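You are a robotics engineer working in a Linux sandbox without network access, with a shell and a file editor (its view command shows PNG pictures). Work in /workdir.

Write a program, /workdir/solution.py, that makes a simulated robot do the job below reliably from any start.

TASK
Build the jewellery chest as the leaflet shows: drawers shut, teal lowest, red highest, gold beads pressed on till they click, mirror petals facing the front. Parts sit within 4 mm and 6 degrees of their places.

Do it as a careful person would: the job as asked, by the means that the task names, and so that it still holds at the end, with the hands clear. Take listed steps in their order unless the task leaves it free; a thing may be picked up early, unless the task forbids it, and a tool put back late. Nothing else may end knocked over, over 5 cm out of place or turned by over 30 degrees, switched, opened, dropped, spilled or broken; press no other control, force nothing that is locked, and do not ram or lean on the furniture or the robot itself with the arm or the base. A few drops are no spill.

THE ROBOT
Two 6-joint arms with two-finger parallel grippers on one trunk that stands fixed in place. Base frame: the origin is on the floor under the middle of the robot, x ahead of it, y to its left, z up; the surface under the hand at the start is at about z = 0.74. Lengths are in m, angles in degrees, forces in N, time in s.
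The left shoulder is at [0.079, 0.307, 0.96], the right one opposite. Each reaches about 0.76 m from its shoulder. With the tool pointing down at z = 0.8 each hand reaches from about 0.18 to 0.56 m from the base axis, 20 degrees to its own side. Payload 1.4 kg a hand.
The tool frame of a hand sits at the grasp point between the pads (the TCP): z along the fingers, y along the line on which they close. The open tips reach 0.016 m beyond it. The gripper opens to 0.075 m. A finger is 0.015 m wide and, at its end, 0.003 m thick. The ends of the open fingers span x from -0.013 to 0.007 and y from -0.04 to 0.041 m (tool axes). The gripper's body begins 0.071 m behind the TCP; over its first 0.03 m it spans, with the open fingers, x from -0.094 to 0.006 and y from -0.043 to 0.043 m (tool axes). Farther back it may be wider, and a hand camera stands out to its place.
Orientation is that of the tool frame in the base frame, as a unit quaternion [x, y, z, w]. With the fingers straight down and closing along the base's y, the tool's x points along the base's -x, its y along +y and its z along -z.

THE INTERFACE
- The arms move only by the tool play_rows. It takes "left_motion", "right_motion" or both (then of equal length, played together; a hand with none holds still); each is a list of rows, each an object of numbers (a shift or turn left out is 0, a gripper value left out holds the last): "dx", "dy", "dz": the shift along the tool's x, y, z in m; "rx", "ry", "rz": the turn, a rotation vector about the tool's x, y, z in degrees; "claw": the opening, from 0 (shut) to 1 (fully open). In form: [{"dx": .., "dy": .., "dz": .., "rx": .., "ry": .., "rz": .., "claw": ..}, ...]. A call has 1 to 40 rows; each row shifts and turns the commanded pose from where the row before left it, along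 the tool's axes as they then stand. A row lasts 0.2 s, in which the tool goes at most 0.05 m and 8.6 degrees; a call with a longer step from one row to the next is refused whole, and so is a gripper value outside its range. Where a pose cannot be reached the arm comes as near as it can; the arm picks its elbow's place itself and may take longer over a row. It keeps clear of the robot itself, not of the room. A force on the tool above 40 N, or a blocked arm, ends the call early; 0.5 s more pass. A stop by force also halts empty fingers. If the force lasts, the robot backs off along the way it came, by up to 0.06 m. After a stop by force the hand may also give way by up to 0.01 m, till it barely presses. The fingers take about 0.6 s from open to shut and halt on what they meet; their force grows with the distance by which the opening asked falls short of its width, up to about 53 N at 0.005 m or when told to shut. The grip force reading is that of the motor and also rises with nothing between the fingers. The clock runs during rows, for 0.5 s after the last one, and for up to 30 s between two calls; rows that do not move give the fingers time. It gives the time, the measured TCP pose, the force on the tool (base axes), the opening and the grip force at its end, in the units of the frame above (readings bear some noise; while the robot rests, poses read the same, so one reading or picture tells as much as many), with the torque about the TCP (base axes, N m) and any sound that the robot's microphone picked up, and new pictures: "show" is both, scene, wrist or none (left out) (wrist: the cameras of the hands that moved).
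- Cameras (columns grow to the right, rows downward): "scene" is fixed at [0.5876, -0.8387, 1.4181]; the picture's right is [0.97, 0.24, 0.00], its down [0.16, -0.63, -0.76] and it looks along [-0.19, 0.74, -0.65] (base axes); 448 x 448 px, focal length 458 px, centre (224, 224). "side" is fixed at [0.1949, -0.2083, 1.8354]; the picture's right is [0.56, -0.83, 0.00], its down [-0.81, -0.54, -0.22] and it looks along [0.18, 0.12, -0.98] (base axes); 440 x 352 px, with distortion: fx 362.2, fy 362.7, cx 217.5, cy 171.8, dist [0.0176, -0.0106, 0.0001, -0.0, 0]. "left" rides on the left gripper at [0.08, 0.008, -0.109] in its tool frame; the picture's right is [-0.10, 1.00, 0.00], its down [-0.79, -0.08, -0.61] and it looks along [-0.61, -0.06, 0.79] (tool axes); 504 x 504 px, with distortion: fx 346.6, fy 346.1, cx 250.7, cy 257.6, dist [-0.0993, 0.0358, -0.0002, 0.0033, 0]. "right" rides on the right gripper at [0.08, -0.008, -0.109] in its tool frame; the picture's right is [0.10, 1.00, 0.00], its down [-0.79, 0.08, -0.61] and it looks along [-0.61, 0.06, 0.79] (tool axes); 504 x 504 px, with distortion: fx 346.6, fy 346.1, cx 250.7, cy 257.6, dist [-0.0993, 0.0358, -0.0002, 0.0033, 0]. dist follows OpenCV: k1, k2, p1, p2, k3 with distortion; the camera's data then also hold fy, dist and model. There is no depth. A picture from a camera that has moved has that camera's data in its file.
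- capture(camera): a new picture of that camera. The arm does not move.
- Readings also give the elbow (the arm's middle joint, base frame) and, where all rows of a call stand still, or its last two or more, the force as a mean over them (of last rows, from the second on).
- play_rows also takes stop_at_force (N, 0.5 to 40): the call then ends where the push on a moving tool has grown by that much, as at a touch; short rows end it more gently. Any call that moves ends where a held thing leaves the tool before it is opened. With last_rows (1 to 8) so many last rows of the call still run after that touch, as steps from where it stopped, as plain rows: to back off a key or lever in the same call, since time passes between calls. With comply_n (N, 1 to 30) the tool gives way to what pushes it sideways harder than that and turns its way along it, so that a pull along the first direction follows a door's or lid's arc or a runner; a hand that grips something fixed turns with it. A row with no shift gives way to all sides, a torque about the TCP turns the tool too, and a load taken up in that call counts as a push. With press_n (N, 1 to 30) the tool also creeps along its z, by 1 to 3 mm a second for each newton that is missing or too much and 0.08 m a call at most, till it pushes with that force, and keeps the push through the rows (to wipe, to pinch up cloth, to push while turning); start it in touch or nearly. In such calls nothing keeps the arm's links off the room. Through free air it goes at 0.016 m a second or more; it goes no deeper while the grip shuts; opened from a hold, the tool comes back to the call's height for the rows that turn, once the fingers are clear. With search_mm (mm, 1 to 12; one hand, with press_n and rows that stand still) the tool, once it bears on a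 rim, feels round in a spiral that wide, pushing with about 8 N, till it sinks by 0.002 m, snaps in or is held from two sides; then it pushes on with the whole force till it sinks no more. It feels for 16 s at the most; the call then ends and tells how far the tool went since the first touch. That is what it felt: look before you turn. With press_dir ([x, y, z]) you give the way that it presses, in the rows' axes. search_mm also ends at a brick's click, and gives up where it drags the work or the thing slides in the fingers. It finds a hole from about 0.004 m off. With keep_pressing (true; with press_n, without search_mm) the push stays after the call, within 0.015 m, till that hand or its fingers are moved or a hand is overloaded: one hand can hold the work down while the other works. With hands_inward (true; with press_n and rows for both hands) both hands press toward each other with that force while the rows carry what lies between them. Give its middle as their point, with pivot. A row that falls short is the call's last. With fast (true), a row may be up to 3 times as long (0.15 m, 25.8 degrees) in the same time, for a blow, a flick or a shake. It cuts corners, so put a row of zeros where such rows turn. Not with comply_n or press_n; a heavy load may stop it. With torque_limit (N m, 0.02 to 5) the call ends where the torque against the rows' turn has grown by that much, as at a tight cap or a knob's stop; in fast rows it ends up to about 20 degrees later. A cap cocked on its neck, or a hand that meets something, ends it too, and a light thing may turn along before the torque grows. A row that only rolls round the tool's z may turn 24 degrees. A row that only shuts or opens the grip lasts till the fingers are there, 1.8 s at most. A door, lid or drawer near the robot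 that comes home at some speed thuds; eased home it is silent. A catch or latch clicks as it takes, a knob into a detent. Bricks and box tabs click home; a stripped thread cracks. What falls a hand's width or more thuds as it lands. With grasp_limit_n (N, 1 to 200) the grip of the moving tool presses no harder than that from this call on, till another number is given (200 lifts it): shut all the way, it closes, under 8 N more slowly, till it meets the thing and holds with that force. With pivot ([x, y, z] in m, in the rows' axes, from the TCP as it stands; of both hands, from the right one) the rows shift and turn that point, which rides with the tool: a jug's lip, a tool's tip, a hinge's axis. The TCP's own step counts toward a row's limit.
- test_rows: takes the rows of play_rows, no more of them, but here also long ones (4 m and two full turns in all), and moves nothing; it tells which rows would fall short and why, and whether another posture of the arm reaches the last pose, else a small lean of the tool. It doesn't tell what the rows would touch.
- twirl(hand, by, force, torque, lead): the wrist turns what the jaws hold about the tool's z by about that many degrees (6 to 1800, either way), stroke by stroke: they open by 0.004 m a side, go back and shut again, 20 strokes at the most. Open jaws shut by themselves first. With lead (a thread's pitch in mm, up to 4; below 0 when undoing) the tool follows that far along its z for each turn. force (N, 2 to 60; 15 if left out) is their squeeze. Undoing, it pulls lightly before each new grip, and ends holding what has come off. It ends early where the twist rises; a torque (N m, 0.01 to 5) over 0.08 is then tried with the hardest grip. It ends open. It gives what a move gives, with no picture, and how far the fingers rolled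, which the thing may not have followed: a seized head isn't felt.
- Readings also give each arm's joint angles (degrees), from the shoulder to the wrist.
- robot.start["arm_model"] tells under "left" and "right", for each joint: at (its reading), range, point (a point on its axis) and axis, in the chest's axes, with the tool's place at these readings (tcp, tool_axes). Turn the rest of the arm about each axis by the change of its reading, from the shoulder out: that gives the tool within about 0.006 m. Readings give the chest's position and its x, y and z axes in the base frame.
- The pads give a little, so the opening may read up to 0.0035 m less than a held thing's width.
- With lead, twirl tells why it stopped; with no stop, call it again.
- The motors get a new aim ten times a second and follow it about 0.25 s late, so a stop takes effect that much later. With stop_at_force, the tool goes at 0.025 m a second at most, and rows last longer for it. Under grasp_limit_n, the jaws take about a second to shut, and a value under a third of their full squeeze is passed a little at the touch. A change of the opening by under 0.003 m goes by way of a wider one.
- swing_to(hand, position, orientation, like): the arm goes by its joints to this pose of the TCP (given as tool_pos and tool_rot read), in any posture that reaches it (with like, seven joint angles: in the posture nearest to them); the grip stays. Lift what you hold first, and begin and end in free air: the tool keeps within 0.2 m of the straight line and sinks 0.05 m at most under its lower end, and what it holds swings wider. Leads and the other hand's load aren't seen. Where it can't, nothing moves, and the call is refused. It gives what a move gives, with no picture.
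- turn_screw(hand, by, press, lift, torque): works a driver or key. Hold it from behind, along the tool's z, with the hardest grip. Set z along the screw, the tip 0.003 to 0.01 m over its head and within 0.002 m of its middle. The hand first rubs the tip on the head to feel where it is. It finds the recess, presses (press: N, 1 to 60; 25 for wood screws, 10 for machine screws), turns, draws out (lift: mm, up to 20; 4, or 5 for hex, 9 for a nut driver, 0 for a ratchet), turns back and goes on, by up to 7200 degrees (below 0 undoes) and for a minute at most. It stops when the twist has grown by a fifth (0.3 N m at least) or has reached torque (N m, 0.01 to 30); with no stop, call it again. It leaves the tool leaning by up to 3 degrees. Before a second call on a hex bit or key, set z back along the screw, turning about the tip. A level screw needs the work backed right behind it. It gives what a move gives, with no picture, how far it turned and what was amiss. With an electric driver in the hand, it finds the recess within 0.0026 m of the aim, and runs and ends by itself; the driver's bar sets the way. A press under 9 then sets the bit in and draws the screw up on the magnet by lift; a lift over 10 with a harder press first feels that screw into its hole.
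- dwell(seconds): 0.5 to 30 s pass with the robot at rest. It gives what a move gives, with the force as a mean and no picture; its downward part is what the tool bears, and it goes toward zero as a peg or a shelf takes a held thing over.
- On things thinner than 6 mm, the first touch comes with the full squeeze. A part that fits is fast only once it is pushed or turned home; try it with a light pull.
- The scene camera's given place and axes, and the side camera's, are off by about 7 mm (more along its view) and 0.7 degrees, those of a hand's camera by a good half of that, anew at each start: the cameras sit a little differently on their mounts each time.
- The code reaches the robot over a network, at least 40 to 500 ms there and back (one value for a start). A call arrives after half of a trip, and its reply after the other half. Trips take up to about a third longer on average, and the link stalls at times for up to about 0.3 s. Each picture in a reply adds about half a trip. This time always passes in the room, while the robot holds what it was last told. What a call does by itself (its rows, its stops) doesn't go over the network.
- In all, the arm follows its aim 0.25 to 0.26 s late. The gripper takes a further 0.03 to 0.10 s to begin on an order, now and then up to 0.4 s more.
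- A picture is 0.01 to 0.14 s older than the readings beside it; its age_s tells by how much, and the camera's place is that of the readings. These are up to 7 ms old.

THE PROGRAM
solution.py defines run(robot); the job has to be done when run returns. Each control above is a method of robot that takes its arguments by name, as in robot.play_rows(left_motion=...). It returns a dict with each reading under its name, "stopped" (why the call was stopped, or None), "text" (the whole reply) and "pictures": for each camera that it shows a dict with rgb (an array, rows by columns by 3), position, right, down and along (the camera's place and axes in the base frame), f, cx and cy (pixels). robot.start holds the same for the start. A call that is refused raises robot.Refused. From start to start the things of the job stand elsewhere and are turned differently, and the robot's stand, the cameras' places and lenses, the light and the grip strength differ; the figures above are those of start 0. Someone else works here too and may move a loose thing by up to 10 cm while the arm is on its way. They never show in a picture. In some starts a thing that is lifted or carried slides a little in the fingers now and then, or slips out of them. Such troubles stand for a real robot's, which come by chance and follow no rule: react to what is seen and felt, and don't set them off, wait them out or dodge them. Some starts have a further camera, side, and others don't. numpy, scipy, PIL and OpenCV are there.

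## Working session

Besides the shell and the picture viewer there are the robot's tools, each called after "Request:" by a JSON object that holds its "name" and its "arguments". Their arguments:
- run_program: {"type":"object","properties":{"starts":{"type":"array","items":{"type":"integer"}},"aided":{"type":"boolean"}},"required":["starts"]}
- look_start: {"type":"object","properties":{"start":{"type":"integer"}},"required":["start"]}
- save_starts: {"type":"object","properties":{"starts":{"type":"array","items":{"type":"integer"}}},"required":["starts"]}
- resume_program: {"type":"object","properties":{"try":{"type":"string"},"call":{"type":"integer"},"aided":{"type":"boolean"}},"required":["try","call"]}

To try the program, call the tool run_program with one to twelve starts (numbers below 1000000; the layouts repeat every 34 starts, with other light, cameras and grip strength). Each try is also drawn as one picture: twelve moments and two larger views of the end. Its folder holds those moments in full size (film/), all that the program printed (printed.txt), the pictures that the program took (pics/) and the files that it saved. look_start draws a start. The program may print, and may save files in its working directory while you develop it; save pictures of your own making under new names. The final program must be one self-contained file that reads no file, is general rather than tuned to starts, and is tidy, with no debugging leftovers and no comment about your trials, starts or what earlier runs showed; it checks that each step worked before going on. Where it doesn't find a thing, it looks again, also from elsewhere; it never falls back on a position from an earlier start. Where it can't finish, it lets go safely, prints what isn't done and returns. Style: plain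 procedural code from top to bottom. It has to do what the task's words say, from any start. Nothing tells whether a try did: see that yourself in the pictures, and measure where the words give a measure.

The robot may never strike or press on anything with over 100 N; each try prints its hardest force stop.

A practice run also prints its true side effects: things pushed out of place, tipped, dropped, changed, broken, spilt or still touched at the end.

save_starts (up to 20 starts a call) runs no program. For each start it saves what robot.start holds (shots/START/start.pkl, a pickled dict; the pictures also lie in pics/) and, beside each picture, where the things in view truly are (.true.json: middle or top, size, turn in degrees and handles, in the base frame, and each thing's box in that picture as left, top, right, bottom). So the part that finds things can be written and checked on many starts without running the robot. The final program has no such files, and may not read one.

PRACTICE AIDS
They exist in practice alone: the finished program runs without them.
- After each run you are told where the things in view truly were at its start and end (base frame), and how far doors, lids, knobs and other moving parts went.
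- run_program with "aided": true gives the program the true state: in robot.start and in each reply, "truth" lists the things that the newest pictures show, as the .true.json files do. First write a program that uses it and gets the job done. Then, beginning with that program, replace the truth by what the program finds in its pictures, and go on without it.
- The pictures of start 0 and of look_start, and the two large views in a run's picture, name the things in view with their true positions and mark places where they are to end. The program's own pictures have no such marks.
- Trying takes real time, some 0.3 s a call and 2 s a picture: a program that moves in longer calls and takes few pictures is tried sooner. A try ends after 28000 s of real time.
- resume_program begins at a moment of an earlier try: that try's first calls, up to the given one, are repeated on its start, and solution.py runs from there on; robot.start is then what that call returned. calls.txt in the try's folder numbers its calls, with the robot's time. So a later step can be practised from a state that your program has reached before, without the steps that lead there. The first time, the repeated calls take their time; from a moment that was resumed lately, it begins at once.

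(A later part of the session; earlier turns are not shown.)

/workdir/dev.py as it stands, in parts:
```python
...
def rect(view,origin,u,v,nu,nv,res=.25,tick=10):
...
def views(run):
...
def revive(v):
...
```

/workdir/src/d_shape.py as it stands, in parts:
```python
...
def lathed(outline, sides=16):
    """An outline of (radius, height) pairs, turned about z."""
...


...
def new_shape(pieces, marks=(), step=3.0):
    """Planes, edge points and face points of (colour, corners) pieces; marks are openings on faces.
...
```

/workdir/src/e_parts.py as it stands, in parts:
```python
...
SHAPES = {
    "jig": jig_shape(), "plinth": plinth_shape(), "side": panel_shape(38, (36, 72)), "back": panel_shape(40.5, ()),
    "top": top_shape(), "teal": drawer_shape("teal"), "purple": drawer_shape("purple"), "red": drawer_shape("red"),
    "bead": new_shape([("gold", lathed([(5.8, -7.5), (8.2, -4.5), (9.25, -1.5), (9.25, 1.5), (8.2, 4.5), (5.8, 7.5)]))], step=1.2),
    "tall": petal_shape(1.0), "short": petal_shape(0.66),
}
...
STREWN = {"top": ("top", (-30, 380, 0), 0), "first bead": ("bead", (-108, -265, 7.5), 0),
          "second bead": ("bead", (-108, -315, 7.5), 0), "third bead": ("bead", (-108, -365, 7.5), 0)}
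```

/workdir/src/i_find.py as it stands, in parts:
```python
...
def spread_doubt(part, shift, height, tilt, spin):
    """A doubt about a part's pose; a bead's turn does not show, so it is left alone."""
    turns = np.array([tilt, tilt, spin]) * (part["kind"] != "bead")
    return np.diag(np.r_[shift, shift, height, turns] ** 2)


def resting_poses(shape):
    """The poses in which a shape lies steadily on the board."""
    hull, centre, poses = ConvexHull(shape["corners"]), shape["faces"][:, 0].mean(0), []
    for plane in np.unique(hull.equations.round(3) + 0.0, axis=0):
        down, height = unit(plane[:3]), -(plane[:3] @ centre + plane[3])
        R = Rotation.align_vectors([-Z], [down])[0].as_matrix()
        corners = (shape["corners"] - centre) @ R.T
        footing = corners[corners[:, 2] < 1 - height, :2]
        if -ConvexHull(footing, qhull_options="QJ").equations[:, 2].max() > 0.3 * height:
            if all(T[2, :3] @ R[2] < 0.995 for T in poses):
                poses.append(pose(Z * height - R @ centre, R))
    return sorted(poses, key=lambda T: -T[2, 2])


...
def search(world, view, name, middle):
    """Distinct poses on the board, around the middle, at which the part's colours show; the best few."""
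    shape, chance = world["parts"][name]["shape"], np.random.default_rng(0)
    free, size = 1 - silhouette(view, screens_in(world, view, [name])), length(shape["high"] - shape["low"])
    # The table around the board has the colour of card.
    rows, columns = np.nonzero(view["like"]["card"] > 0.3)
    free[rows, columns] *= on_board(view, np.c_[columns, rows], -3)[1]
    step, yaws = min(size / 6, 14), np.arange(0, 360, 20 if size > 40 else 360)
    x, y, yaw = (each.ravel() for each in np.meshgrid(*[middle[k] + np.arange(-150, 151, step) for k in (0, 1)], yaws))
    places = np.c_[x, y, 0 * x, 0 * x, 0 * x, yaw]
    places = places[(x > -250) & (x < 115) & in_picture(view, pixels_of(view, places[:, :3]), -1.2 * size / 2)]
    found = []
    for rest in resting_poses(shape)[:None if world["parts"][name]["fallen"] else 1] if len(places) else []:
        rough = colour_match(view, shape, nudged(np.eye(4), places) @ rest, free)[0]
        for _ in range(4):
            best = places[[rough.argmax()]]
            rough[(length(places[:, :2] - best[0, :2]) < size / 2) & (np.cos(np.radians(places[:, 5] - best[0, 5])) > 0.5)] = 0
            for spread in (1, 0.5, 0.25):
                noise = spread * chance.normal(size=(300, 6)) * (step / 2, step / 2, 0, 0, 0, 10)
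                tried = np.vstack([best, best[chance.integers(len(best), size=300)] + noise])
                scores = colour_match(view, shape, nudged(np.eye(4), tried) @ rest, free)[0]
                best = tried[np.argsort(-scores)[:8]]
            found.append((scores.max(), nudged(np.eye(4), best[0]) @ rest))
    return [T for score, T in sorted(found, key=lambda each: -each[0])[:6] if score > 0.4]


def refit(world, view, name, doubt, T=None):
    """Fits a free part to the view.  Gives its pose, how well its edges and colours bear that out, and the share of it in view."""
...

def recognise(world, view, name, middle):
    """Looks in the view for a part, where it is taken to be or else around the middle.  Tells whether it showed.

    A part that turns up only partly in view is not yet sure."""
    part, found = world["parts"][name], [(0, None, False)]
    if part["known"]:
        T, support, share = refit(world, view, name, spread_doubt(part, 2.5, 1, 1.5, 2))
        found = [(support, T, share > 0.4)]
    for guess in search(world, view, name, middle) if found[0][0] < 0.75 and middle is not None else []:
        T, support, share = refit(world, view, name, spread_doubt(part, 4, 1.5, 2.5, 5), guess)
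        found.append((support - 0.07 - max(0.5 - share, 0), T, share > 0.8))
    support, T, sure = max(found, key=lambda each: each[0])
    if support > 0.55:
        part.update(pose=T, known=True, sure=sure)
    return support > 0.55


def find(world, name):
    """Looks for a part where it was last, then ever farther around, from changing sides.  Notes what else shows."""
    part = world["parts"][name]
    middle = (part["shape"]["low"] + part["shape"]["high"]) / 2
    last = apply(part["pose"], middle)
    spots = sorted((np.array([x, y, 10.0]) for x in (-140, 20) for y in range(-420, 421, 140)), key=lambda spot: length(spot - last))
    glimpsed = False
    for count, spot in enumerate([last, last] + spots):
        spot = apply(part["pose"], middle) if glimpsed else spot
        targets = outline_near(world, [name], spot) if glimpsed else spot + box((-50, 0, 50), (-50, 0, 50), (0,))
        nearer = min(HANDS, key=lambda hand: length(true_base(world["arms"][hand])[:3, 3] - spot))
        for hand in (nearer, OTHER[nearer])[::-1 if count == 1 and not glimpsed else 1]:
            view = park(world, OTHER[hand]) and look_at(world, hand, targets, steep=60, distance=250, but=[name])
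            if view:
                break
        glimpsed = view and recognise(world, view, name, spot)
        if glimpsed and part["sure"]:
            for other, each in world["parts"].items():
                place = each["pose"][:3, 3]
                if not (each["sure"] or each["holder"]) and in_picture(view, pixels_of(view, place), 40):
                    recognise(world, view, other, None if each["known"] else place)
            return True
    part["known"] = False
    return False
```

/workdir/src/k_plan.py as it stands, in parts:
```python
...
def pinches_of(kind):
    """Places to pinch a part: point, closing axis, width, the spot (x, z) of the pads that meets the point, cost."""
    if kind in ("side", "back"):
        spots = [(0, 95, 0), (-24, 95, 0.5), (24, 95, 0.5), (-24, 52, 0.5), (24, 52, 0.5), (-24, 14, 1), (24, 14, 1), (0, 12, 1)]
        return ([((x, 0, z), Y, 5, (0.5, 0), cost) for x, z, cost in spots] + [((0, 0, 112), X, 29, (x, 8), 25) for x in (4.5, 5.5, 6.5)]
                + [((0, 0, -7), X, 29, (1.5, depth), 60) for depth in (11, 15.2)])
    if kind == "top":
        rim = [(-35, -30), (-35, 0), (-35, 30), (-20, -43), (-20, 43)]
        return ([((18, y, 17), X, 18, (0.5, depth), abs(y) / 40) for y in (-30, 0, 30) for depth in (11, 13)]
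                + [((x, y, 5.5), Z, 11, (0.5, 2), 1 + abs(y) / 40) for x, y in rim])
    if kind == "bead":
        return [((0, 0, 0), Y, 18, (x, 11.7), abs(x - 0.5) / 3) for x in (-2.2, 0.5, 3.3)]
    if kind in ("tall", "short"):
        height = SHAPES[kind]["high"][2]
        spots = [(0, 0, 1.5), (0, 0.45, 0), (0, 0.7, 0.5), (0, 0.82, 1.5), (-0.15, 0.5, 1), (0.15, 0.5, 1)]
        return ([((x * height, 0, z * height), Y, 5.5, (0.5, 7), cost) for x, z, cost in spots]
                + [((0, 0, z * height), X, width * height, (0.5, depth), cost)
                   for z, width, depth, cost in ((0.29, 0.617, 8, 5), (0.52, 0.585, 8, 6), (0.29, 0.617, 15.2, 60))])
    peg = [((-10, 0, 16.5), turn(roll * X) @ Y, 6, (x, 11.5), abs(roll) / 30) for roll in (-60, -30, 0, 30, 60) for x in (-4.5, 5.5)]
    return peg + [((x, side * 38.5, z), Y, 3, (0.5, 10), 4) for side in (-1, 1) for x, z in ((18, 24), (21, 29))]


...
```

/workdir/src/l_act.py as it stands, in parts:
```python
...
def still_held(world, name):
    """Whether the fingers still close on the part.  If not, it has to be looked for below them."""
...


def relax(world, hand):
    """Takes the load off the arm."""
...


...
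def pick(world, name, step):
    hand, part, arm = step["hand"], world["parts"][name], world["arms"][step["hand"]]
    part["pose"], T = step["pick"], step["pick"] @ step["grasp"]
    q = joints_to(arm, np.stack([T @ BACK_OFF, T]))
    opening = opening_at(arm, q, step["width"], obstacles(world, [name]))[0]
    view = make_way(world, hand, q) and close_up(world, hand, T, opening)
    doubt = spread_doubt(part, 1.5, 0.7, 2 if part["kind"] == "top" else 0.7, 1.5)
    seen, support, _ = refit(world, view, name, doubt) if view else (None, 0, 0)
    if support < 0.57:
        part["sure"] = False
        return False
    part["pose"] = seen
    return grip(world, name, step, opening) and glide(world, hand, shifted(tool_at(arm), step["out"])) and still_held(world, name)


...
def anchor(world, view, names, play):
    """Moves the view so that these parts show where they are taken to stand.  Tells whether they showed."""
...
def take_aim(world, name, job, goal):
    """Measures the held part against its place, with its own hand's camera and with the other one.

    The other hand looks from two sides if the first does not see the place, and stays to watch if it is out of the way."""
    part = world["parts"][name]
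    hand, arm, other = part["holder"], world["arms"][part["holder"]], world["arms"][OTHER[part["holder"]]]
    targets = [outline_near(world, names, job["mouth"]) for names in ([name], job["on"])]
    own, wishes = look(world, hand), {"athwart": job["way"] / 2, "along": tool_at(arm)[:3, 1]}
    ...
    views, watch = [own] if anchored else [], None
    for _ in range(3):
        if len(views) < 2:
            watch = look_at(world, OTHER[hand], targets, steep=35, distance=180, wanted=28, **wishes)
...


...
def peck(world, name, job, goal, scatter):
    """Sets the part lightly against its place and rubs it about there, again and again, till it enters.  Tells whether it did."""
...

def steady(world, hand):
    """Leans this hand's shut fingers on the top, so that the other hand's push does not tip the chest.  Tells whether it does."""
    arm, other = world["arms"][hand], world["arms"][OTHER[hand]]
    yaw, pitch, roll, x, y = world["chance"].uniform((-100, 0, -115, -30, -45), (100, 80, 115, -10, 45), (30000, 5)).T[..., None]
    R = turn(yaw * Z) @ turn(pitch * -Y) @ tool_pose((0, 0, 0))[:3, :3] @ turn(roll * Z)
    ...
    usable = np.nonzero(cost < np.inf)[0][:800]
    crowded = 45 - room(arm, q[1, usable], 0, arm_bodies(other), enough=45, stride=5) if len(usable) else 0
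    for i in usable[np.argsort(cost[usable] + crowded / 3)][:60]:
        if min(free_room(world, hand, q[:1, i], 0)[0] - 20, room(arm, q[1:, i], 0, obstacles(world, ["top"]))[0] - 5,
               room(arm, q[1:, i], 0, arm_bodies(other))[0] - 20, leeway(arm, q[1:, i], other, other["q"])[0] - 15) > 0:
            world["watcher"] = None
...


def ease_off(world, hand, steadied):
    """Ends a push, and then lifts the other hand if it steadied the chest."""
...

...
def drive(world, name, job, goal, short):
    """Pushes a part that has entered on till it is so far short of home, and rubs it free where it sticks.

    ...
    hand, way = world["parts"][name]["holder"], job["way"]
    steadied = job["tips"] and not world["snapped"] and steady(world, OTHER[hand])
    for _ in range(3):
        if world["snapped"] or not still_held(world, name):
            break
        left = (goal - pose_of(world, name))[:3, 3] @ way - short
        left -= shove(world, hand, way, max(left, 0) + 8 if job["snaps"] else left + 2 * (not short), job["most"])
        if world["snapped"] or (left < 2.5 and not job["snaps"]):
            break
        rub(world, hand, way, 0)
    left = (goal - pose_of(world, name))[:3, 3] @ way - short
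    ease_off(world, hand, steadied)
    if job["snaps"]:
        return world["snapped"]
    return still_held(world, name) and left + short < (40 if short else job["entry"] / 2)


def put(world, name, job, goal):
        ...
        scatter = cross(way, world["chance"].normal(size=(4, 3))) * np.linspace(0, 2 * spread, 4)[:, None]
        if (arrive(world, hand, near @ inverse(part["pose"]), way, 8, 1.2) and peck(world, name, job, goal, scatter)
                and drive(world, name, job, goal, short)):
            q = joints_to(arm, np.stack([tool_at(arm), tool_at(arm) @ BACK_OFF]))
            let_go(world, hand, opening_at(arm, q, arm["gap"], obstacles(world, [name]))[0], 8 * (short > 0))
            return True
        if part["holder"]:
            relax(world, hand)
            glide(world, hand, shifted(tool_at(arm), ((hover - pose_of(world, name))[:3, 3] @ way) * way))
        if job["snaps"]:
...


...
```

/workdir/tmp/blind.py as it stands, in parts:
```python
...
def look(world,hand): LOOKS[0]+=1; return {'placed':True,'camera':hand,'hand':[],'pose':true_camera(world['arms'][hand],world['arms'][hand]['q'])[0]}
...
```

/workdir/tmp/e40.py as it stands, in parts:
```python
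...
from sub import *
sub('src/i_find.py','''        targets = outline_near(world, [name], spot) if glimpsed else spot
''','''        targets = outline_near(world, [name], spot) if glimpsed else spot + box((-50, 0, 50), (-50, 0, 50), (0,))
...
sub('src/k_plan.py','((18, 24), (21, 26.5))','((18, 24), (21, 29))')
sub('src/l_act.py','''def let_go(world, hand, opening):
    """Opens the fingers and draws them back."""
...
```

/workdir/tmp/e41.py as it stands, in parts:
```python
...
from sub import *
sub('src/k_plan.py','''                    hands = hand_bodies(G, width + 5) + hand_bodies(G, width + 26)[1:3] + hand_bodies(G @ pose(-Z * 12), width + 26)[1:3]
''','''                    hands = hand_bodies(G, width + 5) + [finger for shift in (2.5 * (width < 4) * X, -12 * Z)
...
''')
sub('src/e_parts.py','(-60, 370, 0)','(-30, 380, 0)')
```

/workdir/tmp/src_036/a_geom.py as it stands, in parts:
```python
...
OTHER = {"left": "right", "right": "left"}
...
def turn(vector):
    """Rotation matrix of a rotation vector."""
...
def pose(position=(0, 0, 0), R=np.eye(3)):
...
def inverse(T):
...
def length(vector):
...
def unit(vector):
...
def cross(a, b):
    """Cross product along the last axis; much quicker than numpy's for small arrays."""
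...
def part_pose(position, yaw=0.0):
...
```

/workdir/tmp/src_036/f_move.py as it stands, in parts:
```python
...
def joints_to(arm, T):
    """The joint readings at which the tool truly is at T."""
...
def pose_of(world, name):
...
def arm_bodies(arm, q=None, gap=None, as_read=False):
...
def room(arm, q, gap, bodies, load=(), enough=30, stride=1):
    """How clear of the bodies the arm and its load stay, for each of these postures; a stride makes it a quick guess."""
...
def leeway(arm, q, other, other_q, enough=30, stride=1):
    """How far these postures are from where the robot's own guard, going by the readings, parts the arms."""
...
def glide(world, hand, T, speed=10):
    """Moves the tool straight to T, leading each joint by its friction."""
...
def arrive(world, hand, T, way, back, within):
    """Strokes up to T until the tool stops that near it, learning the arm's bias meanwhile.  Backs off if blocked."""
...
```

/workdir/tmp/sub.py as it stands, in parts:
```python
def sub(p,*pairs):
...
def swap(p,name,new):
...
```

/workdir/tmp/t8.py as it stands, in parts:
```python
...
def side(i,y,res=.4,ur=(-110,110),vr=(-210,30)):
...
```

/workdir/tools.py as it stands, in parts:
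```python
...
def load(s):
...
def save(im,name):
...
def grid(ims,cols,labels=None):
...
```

View /workdir/tmp/a.png

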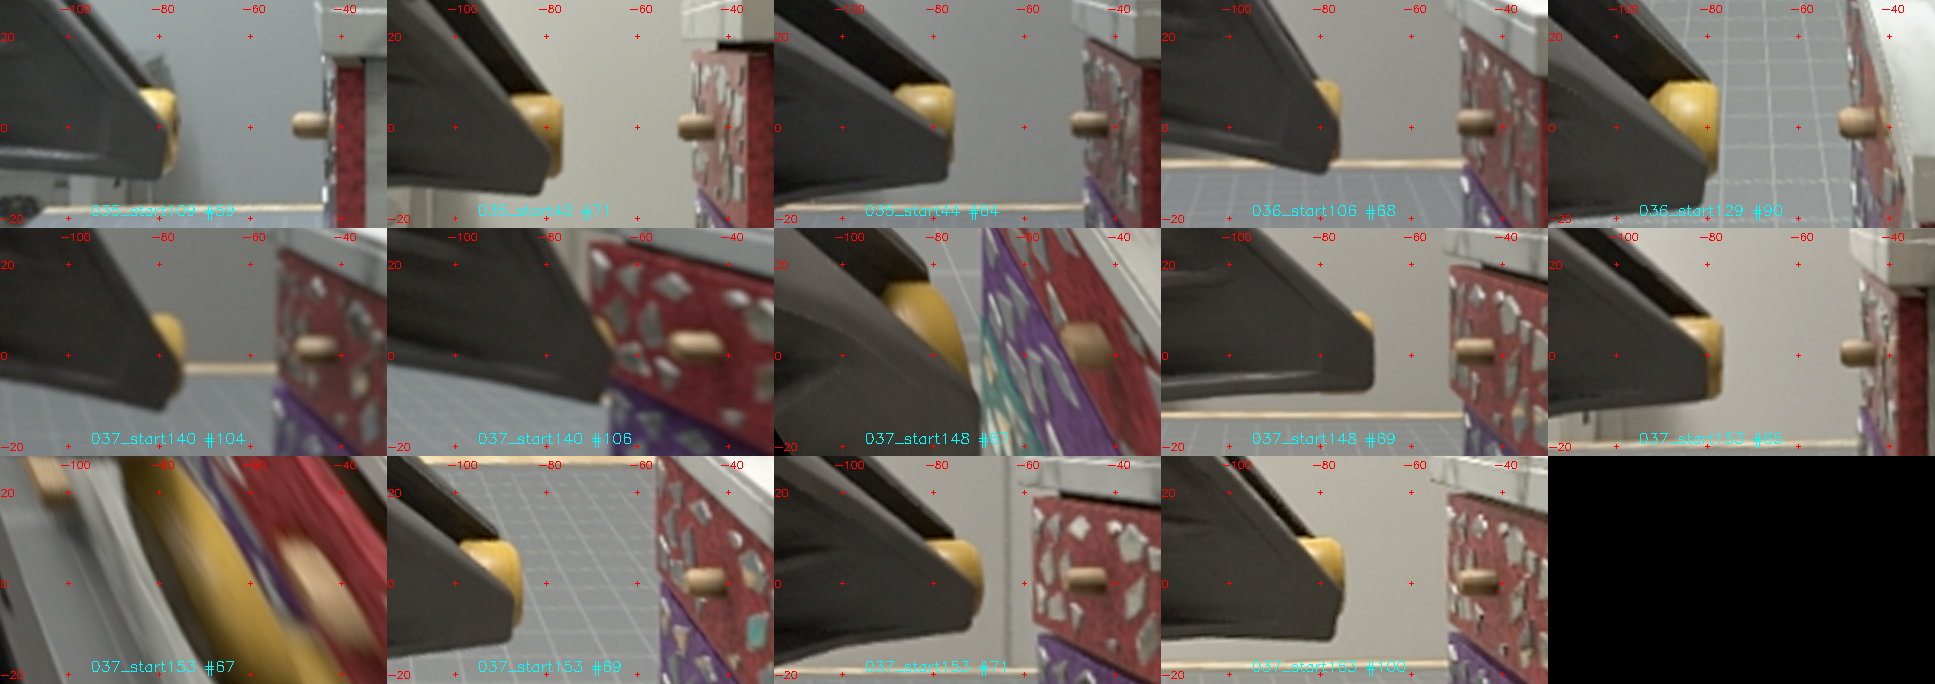

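```bash
cd /workdir && python3 - <<'E'
import glob,re
for f in sorted(glob.glob('runs/03[567]*/log.txt')):
    cur=None; out=[]; st=False
    for l in open(f):
        p=l.split()
        if len(p)<2: continue
        if p[1]=='=====':
            if cur and out and (cur=='thi' or f[5:8]=='037'): print(f[5:17],cur,' '.join(out)[:520])
            cur=p[2][:3] if 'bead' in l else None; out=[]
        elif cur:
            n=[float(x) for x in re.findall(r'-?\d+\.?\d*',l)]
            if p[1]=='pecked': out.append('=>%g'%n[1])
            elif p[1]=='!!' and 'snap' in l: out.append('SNAP')
            elif p[1]=='>' and p[2] in('rub','press','take_aim'): out.append(p[2][:3].upper())
            elif p[1]=='shove': st=n[1]==25; out.append('st' if st else '|'); 
            elif p[1]=='push':
                if st: out[-1]='st(%g,%g,%g F%.0f)'%(n[1],n[2],n[3],n[-1])
                else: out.append('%.0f/%.0f'%(n[1],-n[-3]))
E
```

```text
035_start109 thi TAK =>-2.3 st(-0.9,-2.8,-17 F6) | 2/4 SNAP 3/9
035_start40/ thi TAK =>-0.5 st(1.3,-2.2,-11.6 F4) st(1.6,-3.5,-12.3 F4)
035_start44/ thi TAK =>-1.5 st(2.8,-3.5,-14.1 F4) | SNAP 2/2
036_start106 thi TAK =>-2.1 st(2.1,-2.7,-11.3 F3) | SNAP 2/4
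036_start129 thi TAK =>-1.8 st(1.9,-4.2,-12.5 F4) | SNAP 5/0
037_start140 fir TAK SNAP =>-3.1
037_start140 sec TAK SNAP =>-1.9
037_start140 thi TAK =>-1.2 st(1.3,-1.6,-7.3 F1) | 1/8 4/6 8/5 9/6 RUB | 0/10 2/11 3/11 5/12 6/13 9/13 RUB | 1/12 5/13 8/14 RUB TAK =>-0.7 st(1.5,-2.6,-13.9 F3) | 4/3 SNAP 7/6
037_start148 fir TAK =>-0.6 | 1/4 SNAP 2/4
037_start148 thi TAK =>-2.4 st(0.5,0.4,-16.6 F6) | 2/4 4/6 7/5 10/5 RUB | -0/6 1/5 4/7 6/8 9/10 RUB | -1/6 0/6 2/7 2/8 4/8 8/9 11/10 RUB TAK =>-1.1 st(0.7,-0.4,-16 F8) | 3/0 SNAP 4/2
037_start153 fir TAK =>-1.4 | 1/4 SNAP 2/6
037_start153 sec TAK =>-1.1 st(1.4,-3,-16.2 F6) | SNAP 1/2
037_start153 thi TAK =>-1.6 st(4.3,-3.9,-11.9 F6) | 1/5 2/5 5/7 6/10 9/9 15/6 RUB | -0/7 0/9 2/11 3/11 3/10 RUB | -1/7 -0/8 0/9 3/10 6/11 8/10 RUB TAK =>-0.2 st(0.3,-1.6,-16.1 F8) | 5/2 7/2 8/5 10/8 RUB | -0/6 1/8 3/10 4/9 7/10 9/11 RUB | -0/7 0/8 1/11 1/10 RUB TAK =>-0.5 st(-0.1,0.2,-14.9 F7) | 1/4 3/5 7/6 9/6 RUB | 0/5 1/9 3/8 5/10 6/9 10/11 RUB | -0/5 1/9 3/10 6/9 8/10 11/11 RUB TAK =>-2 st(0.7,-1,-15.5 F7) | SNAP 3/1
037_start163 fir TAK RUB =>-1.1 | 0/4 SNAP 1/5
037_start163 sec TAK =>-2.3 SNAP st(-0.7,-1.7,-14.2 F6)
037_start163 thi TAK =>-0.8 st(-0.4,-1.1,-13.3 F4) | SNAP 2/1
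```

```bash
cd /workdir && for r in 153 140; do W=120 ./lg 037_start$r "===== third bead" 200 | awk '/shove 25/{s=1} /shove [0-9]\./{s=0} !s' | grep 'push\|> rub\|pecked' | head -16 | cut -c8-; echo; done; ls runs/037_start153/film | head -20; grep -n 'third bead' runs/037_start153/log.txt | head -3
```

```text
pecked [-1.6 0.5 0.6 0.3 0.1 -0.1]
  push [0.8 0.4 -0.5 -0.2 0.1 0.1] lead [6.1 0.1 -2.5 -0.6 0.2 0.1] F [-4.6, -1.3, 1.3]
  push [1.6 1.2 -0.2 0 -0.1 0] lead [9.6 -1 -2.6 -0.7 0.4 0.2] F [-5.4, -1.8, 2.0]
  push [4.7 1.8 1 0.1 -0.2 -0.1] lead [10.8 -2.3 -3.7 -0.8 0.6 0.2] F [-6.6, -0.5, 0.1]
  push [6.4 1.8 1.3 0.3 -0.3 0] lead [11 -3.1 -4.4 -1 0.7 0.2] F [-9.6, -1.0, 4.4]
  push [9 3 2.2 0.2 -0.2 -0.1] lead [13.7 -5.2 -6 -1.1 0.8 0.3] F [-8.9, 0.1, 1.4]
  push [14.9 1.4 0.6 -0.2 0.1 0.9] lead [9.3 -4.8 -5.3 -0.7 0.5 -0.7] F [-5.6, -0.4, 1.7]
> rub right [1 0 0] 0
  push [-0.3 0.8 -0.1 -0.3 0.1 -0.1] lead [7.2 -0.4 -3 -0.5 0.3 0.3] F [-6.6, -1.6, 1.1]
  push [0.5 1.3 -0.1 -0.6 0.1 0.1] lead [9.6 -1.4 -2.9 -0.1 0.2 0.2] F [-8.7, -2.2, 3.4]
  push [1.6 1.5 0.1 -0.5 0.1 0] lead [12.8 -2.3 -3.1 0 0.2 0.2] F [-11.0, -2.8, 4.3]
  push [2.6 1.6 1 -0.3 0 -0.2] lead [12.8 -3 -4 0.1 0.2 0.4] F [-11.3, -2.8, 4.0]
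  push [2.9 1.7 1.2 -0.3 -0.1 -0.1] lead [13.5 -3.9 -4.7 0.1 0.3 0.3] F [-10.2, -1.3, 3.1]
> rub right [1 0 0] 0
  push [-0.8 0.6 0.1 -0.3 -0.1 -0.2] lead [7.7 -0.2 -3.2 -0.5 0.4 0.4] F [-7.1, -1.3, 2.1]
  push [-0.5 0.9 0 -0.4 0 -0.3] lead [10.1 -0.9 -3.1 -0.3 0.3 0.5] F [-8.0, -2.0, 3.2]

pecked [-1.2 0.9 0 0 0.1 0.1]
  push [1.4 0 -0.3 -0.2 0.2 0] lead [5.2 -0.1 -2.6 -0.4 0.3 0.3] F [-7.6, -1.3, 2.7]
  push [3.9 0.8 0.4 -0.3 0.1 0] lead [7.5 -1 -3.2 -0.1 0.3 0.2] F [-6.1, -0.2, 2.9]
  push [8.4 -0.1 -4.2 -0.4 0.6 0.1] lead [4.4 -0.5 1.1 0 -0.2 0.2] F [-5.3, -0.4, 0.7]
  push [8.9 -0.3 -4.5 -0.7 0.9 0.3] lead [7.5 -0.3 3.1 0.5 -0.7 -0.1] F [-6.0, 0.1, 3.9]
> rub right [1 0 0] 0
  push [0.4 0.2 -0.5 -0.6 0.2 0.1] lead [6.2 -0.4 -2.4 0 0.3 0.1] F [-9.7, -0.8, 4.4]
  push [1.8 0.2 -0.1 -0.7 0.3 0.3] lead [8.5 -0.6 -2.7 0.4 0.1 -0.1] F [-11.4, -0.1, 6.4]
  push [3 0.5 1 -0.5 0.1 0.2] lead [8.8 -1 -3.8 0.5 0.2 -0.1] F [-10.9, -0.7, 8.1]
  push [4.6 0.9 2.1 -0.5 -0.2 0.1] lead [8.2 -1.6 -5.4 0.7 0.5 -0.1] F [-12.0, -1.3, 7.3]
  push [6 0.9 3.2 -0.1 -0.4 0] lead [8.4 -2.1 -7.3 0.5 0.8 0] F [-12.9, -1.1, 7.0]
  push [8.8 1.3 5.3 0.1 -0.9 -0.1] lead [7 -2.8 -10.8 0.3 1.4 0.1] F [-13.4, -1.7, 7.5]
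> rub right [1 0 0] 0
  push [0.7 -0.2 1.3 -0.5 -0.2 -0.1] lead [5.9 0 -4.2 0 0.7 0.4] F [-11.7, -1.9, 6.1]
  push [4.8 0.8 3.4 -0.6 -0.4 -0.1] lead [5.9 -1.1 -7 0.3 0.9 0.4] F [-12.8, -3.4, 7.9]
  push [8.5 0.8 5.7 -0.3 -0.8 -0.3] lead [5.2 -1.4 -10.7 0.2 1.6 0.7] F [-13.7, -2.3, 7.1]

00_0s.png
01_44s.png
02_114s.png
03_177s.png
04_255s.png
05_372s.png
06_589s.png
07_809s.png
08_998s.png
09_1169s.png
10_1450s.png
11_1690s.png
519:1086 ===== third bead
520:1086 plan third bead 2.5s [('right', -1, 0, 12, 0.0, 0.0, -1.0, 18)]
521:1086 > pick third bead
```

```bash
cd /workdir && cat > tmp/t58.py <<'E'
exec(open('/workdir/dev.py').read())
C=[]
for d in sorted(glob.glob('/workdir/runs/03[567]*')):
    V=pickle.load(open(d+'/views.pkl','rb'))
    for i,v in enumerate(V):
        F=v.get('fits',[])
        if F and F[-1][1][0][0]=='bead' and len(F)==2 and not any(p['holder'] for p in v['state']['parts'].values()):
            T,c=F[-1][0],F[-1][1][0][1][:3,3]
            if abs(c[0]+49)<2.5 and c[2]>30: r=unit(c-T[:3,3]); C.append((abs(r[0])*8+length(c-T[:3,3])/100,v,T,c,r))
C.sort(key=lambda e:e[0]); ims=[]
for _,v,T,c,r in C[:6]:
    u=dict(v,pose=T); w=unit(cross(r,X)); w*=np.sign(w[2]); im=rect(u,c*(0,1,1),X,w,(-61,-36),(-13,13),res=.08,tick=4); ims.append(im); print(r)
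save(grid(ims,6),'a.png')
E
python tmp/t58.py
```

```text
[-0.    0.99 -0.17]
[-0.03 -1.    0.02]
[ 0.02  0.82 -0.57]
[ 0.02  0.72 -0.69]
[ 0.01  0.99 -0.13]
[ 0.01  0.99 -0.17]
```

View /workdir/tmp/a.png

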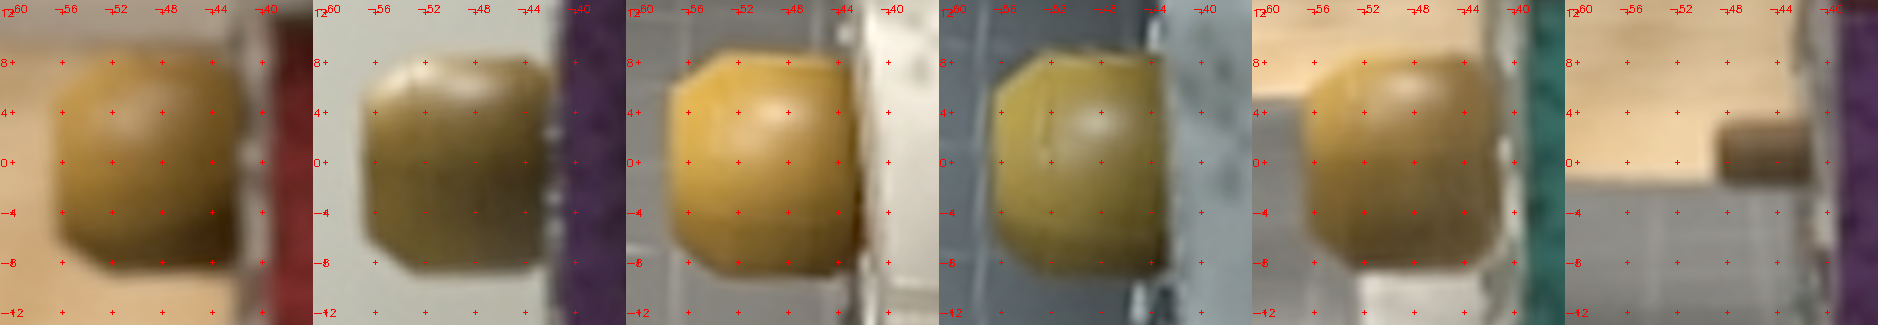

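```bash
cd /workdir && cp -r src tmp/src_037 && cat > tmp/e42.py <<'E'
import sys; sys.path.insert(0,'/workdir/tmp')
from sub import *
sub('src/e_parts.py','''    "bead": new_shape([("gold", lathed([(5.8, -7.5), (8.2, -4.5), (9.25, -1.5), (9.25, 1.5), (8.2, 4.5), (5.8, 7.5)]))], step=1.2),
''','''    "bead": new_shape([("gold", lathed([(7.6, -7.5), (8.85, -6), (8.85, 3.3), (5.8, 7.5)]))],
                      [("slot", lathed([(3.2, -7.55), (3.2, -7.45)]))], step=1.2),
''')
sub('src/i_find.py','''    """A doubt about a part's pose; a bead's turn does not show, so it is left alone."""
    turns = np.array([tilt, tilt, spin]) * (part["kind"] != "bead")
''','''    """A doubt about a part's pose; a bead's turn hardly shows, so it is left alone unless the bead may lie on its side."""
    turns = np.array([tilt, tilt, spin]) * ((0, 0, 3 * part["fallen"]) if part["kind"] == "bead" else 1)
''',
'''    """The poses in which a shape lies steadily on the board."""
''','''    """The poses in which a shape lies steadily on the board, the upright one first."""
    if shape is SHAPES["bead"]:
        return [pose(Z * height, turn(Y * tilt)) for height, tilt in ((7.5, 0), (8.8, 90), (7.5, 180))]
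''',
'''    found = []
    for rest in resting_poses(shape)[:None if world["parts"][name]["fallen"] else 1] if len(places) else []:
''','''    found, rests = [], resting_poses(shape)[:None if part["fallen"] else 1]
    for rest in rests[:1 if part["kind"] == "bead" else None] if len(places) else []:
''',
'''    shape, chance = world["parts"][name]["shape"], np.random.default_rng(0)
    free,''','''    part, chance = world["parts"][name], np.random.default_rng(0)
    shape = part["shape"]
    free,''',
'''    return [T for score, T in sorted(found, key=lambda each: -each[0])[:6] if score > 0.4]
''','''    found = [T for score, T in sorted(found, key=lambda each: -each[0])[:8] if score > 0.4]
    if found and part["kind"] == "bead" and part["fallen"]:
        # Colour does not tell how a bead lies.
        return [part_pose(found[0][:3, 3] * (1, 1, 0), yaw) @ rest for rest in rests for yaw in range(0, 360, 360 if rest[2, 0] ** 2 < 0.5 else 45)]
    return found
''')
swap('src/i_find.py','recognise','''def recognise(world, view, name, middle):
    """Looks in the view for a part, where it is taken to be and around the middle.  Tells whether it showed.

    A part that turns up only partly in view is not yet sure.  One that has fallen may lie anyhow, and lean on things."""
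    part, found = world["parts"][name], [(0, None, False)]
    if part["known"]:
        T, support, share = refit(world, view, name, spread_doubt(part, 2.5, 1, 1.5, 2))
        found = [(support, T, share > 0.4 or not part["fallen"])]
    doubt = spread_doubt(part, 4, 1.5, 5 if part["fallen"] else 2.5, 5)
    for guess in search(world, view, name, middle) if middle is not None and (found[0][0] < 0.75 or part["fallen"]) else []:
        T, support, share = refit(world, view, name, doubt, guess)
        found.append((support - 0.05 - max(0.5 - share, 0), T, share > 0.8))
    support, T, sure = max(found, key=lambda each: each[0])
    if support > 0.55:
        part.update(pose=T, known=True, sure=sure)
    return support > 0.55
''')
sub('src/i_find.py','''        glimpsed = view and recognise(''','''        part["fallen"] |= count > 4 and not glimpsed
        glimpsed = view and recognise(''')
sub('src/k_plan.py','''(x, 11.7)''','''(x, 12.3)''','Y, 18, (x, 12.3)','Y, 17.5, (x, 12.3)')
sub('src/l_act.py','''    if support < 0.57:
''','''    if support < (0.57 if part["kind"] == "top" else 0.5):
''',
'''def steady(world, hand):
    """Leans this hand's shut fingers on the top, so that the other hand's push does not tip the chest.  Tells whether it does."""
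    arm, other = world["arms"][hand], world["arms"][OTHER[hand]]
''','''def steady(world, hand, pushing):
    """Leans this hand's shut fingers on the top, so that the other hand does not tip the chest as it pushes on to a pose.

    Tells whether it does."""
    arm, other = world["arms"][hand], world["arms"][OTHER[hand]]
    pushed = joints_to(other, pushing)
    bodies = arm_bodies(other) + arm_bodies(other, pushed)
''','''room(arm, q[1, usable], 0, arm_bodies(other), enough=45''','''room(arm, q[1, usable], 0, bodies, enough=45''',
'''room(arm, q[1:, i], 0, arm_bodies(other))[0] - 20, leeway(arm, q[1:, i], other, other["q"])[0] - 15) > 0:''',
'''room(arm, q[1:, i], 0, bodies)[0] - 18, leeway(arm, q[1:, i], other, pushed)[0] - 15) > 0:''',
'''    steadied = job["tips"] and not world["snapped"] and steady(world, OTHER[hand])
    for _ in range(3):
        if world["snapped"] or not still_held''','''    for _ in range(3):
        if world["snapped"] or not still_held''',
'''    left = (goal - pose_of(world, name))[:3, 3] @ way - short
    ease_off(world, hand, steadied)
    if job["snaps"]:
        return world["snapped"]
    return still_held(world, name) and left + short < (40 if short else job["entry"] / 2)
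''','''    if job["snaps"]:
        return world["snapped"]
    return still_held(world, name) and (goal - pose_of(world, name))[:3, 3] @ way < (40 if short else job["entry"] / 2)
''',
'''        if (arrive(world, hand, near @ inverse(part["pose"]), way, 8, 1.2) and peck(world, name, job, goal, scatter)
                and drive(world, name, job, goal, short)):
''','''        steadied, local = job["tips"] and steady(world, OTHER[hand], goal @ inverse(part["pose"])), arm["local"]
        if steadied and not anchor(world, look(world, hand), job["on"], job["play"]):
            arm["local"] = local
        entered = (arrive(world, hand, near @ inverse(part["pose"]), way, 8, 1.2) and peck(world, name, job, goal, scatter)
                   and drive(world, name, job, goal, short))
        ease_off(world, hand, steadied)
        if entered:
''','''        if part["holder"]:
            relax(world, hand)
            glide(''','''        if part["holder"]:
            glide(''',
'''steady(world, OTHER[hand])
        if droop''','''steady(world, OTHER[hand], T)
        if droop''')
E
python tmp/e42.py; cat > tmp/t59.py <<'E'
"bead hypotheses"
exec(open('/workdir/dev.py').read())
import time
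V=views('037_start148')
for k,name in ((58,'second bead'),(59,'second bead'),(60,'second bead'),(61,'second bead'),(63,'second bead'),(64,'second bead'),(65,'third bead'),(84,'second bead')):
    w,v=revive(V[k]); p=w['parts'][name]; p['fallen']=True; t=time.time()
    G=search(w,v,name,p['pose'][:3,3]); R=[refit(w,v,name,spread_doubt(p,4,1.5,5,5),g) for g in G]
    print(k,'%.1fs'%(time.time()-t),R[0][0][:3,3].round(),np.array([r[1] for r in R]))
V=views('037_start153'); 
for k,v in enumerate(V):
    F=v.get('fits',[])
    for T,B in F:
      if B[0][0]=='bead' and B[0][1][2,3]<12:
        w,u=revive(v); name=min([n for n in STREWN if 'bead' in n],key=lambda n:length(w['parts'][n]['pose'][:3,3]-B[0][1][:3,3])); p=w['parts'][name]; p['fallen']=True
        R=[refit(w,u,name,spread_doubt(p,4,1.5,5,5),part_pose(B[0][1][:3,3]*(1,1,0),yaw)@rest) for rest in resting_poses(p['shape']) for yaw in range(0,360,360 if rest[2,0]**2<.5 else 45)]
        print(k,name,np.array([r[1] for r in R]))
E
python tmp/t59.py
```

```text
58 1.9s [-128. -258.    6.] [0.79 0.75 0.73 0.54 0.51 0.73 0.44 0.53 0.45 0.72]
59 2.1s [  -1. -238.    8.] [0.79 0.6  0.6  0.73 0.81 0.76 0.76 0.8  0.61 0.79]
60 2.8s [  -3. -241.    8.] [0.73 0.55 0.76 0.77 0.66 0.76 0.46 0.59 0.59 0.8 ]
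61 2.1s [  -1. -239.    8.] [0.79 0.62 0.64 0.64 0.76 0.79 0.79 0.79 0.52 0.79]
63 2.8s [  -2. -239.    8.] [0.75 0.61 0.61 0.73 0.84 0.82 0.79 0.81 0.66 0.77]
64 2.4s [  -3. -241.    8.] [0.74 0.5  0.73 0.74 0.75 0.74 0.46 0.58 0.58 0.8 ]
65 2.9s [-108. -315.    8.] [0.78 0.46 0.67 0.41 0.46 0.48 0.82 0.55 0.54 0.61]
84 2.9s [  -0. -239.    8.] [0.9  0.68 0.75 0.82 0.85 0.77 0.93 0.89 0.73 0.81]
8 first bead [0.8  0.6  0.57 0.81 0.58 0.57 0.84 0.79 0.59 0.7 ]
8 second bead [0.81 0.57 0.63 0.77 0.55 0.61 0.84 0.65 0.68 0.68]
8 third bead [0.75 0.85 0.79 0.83 0.52 0.71 0.83 0.81 0.65 0.68]
8 first bead [0.83 0.61 0.73 0.74 0.6  0.55 0.84 0.83 0.63 0.71]
8 first bead [0.82 0.6  0.81 0.73 0.61 0.58 0.89 0.85 0.63 0.71]
8 second bead [0.79 0.55 0.62 0.78 0.56 0.64 0.83 0.78 0.61 0.68]
8 first bead [0.82 0.6  0.75 0.74 0.59 0.56 0.85 0.82 0.64 0.71]
8 second bead [0.78 0.53 0.64 0.76 0.57 0.52 0.84 0.82 0.64 0.69]
8 first bead [0.81 0.6  0.71 0.73 0.56 0.57 0.89 0.83 0.64 0.71]
8 first bead [0.82 0.6  0.73 0.75 0.61 0.56 0.85 0.84 0.61 0.7 ]
55 first bead [0.99 0.61 0.44 0.57 0.65 0.61 0.48 0.58 0.66 0.52]
59 second bead [0.89 0.69 0.58 0.43 0.46 0.55 0.68 0.53 0.5  0.58]
63 third bead [0.59 0.6  0.45 0.45 0.49 0.49 0.74 0.59 0.53 0.66]
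```

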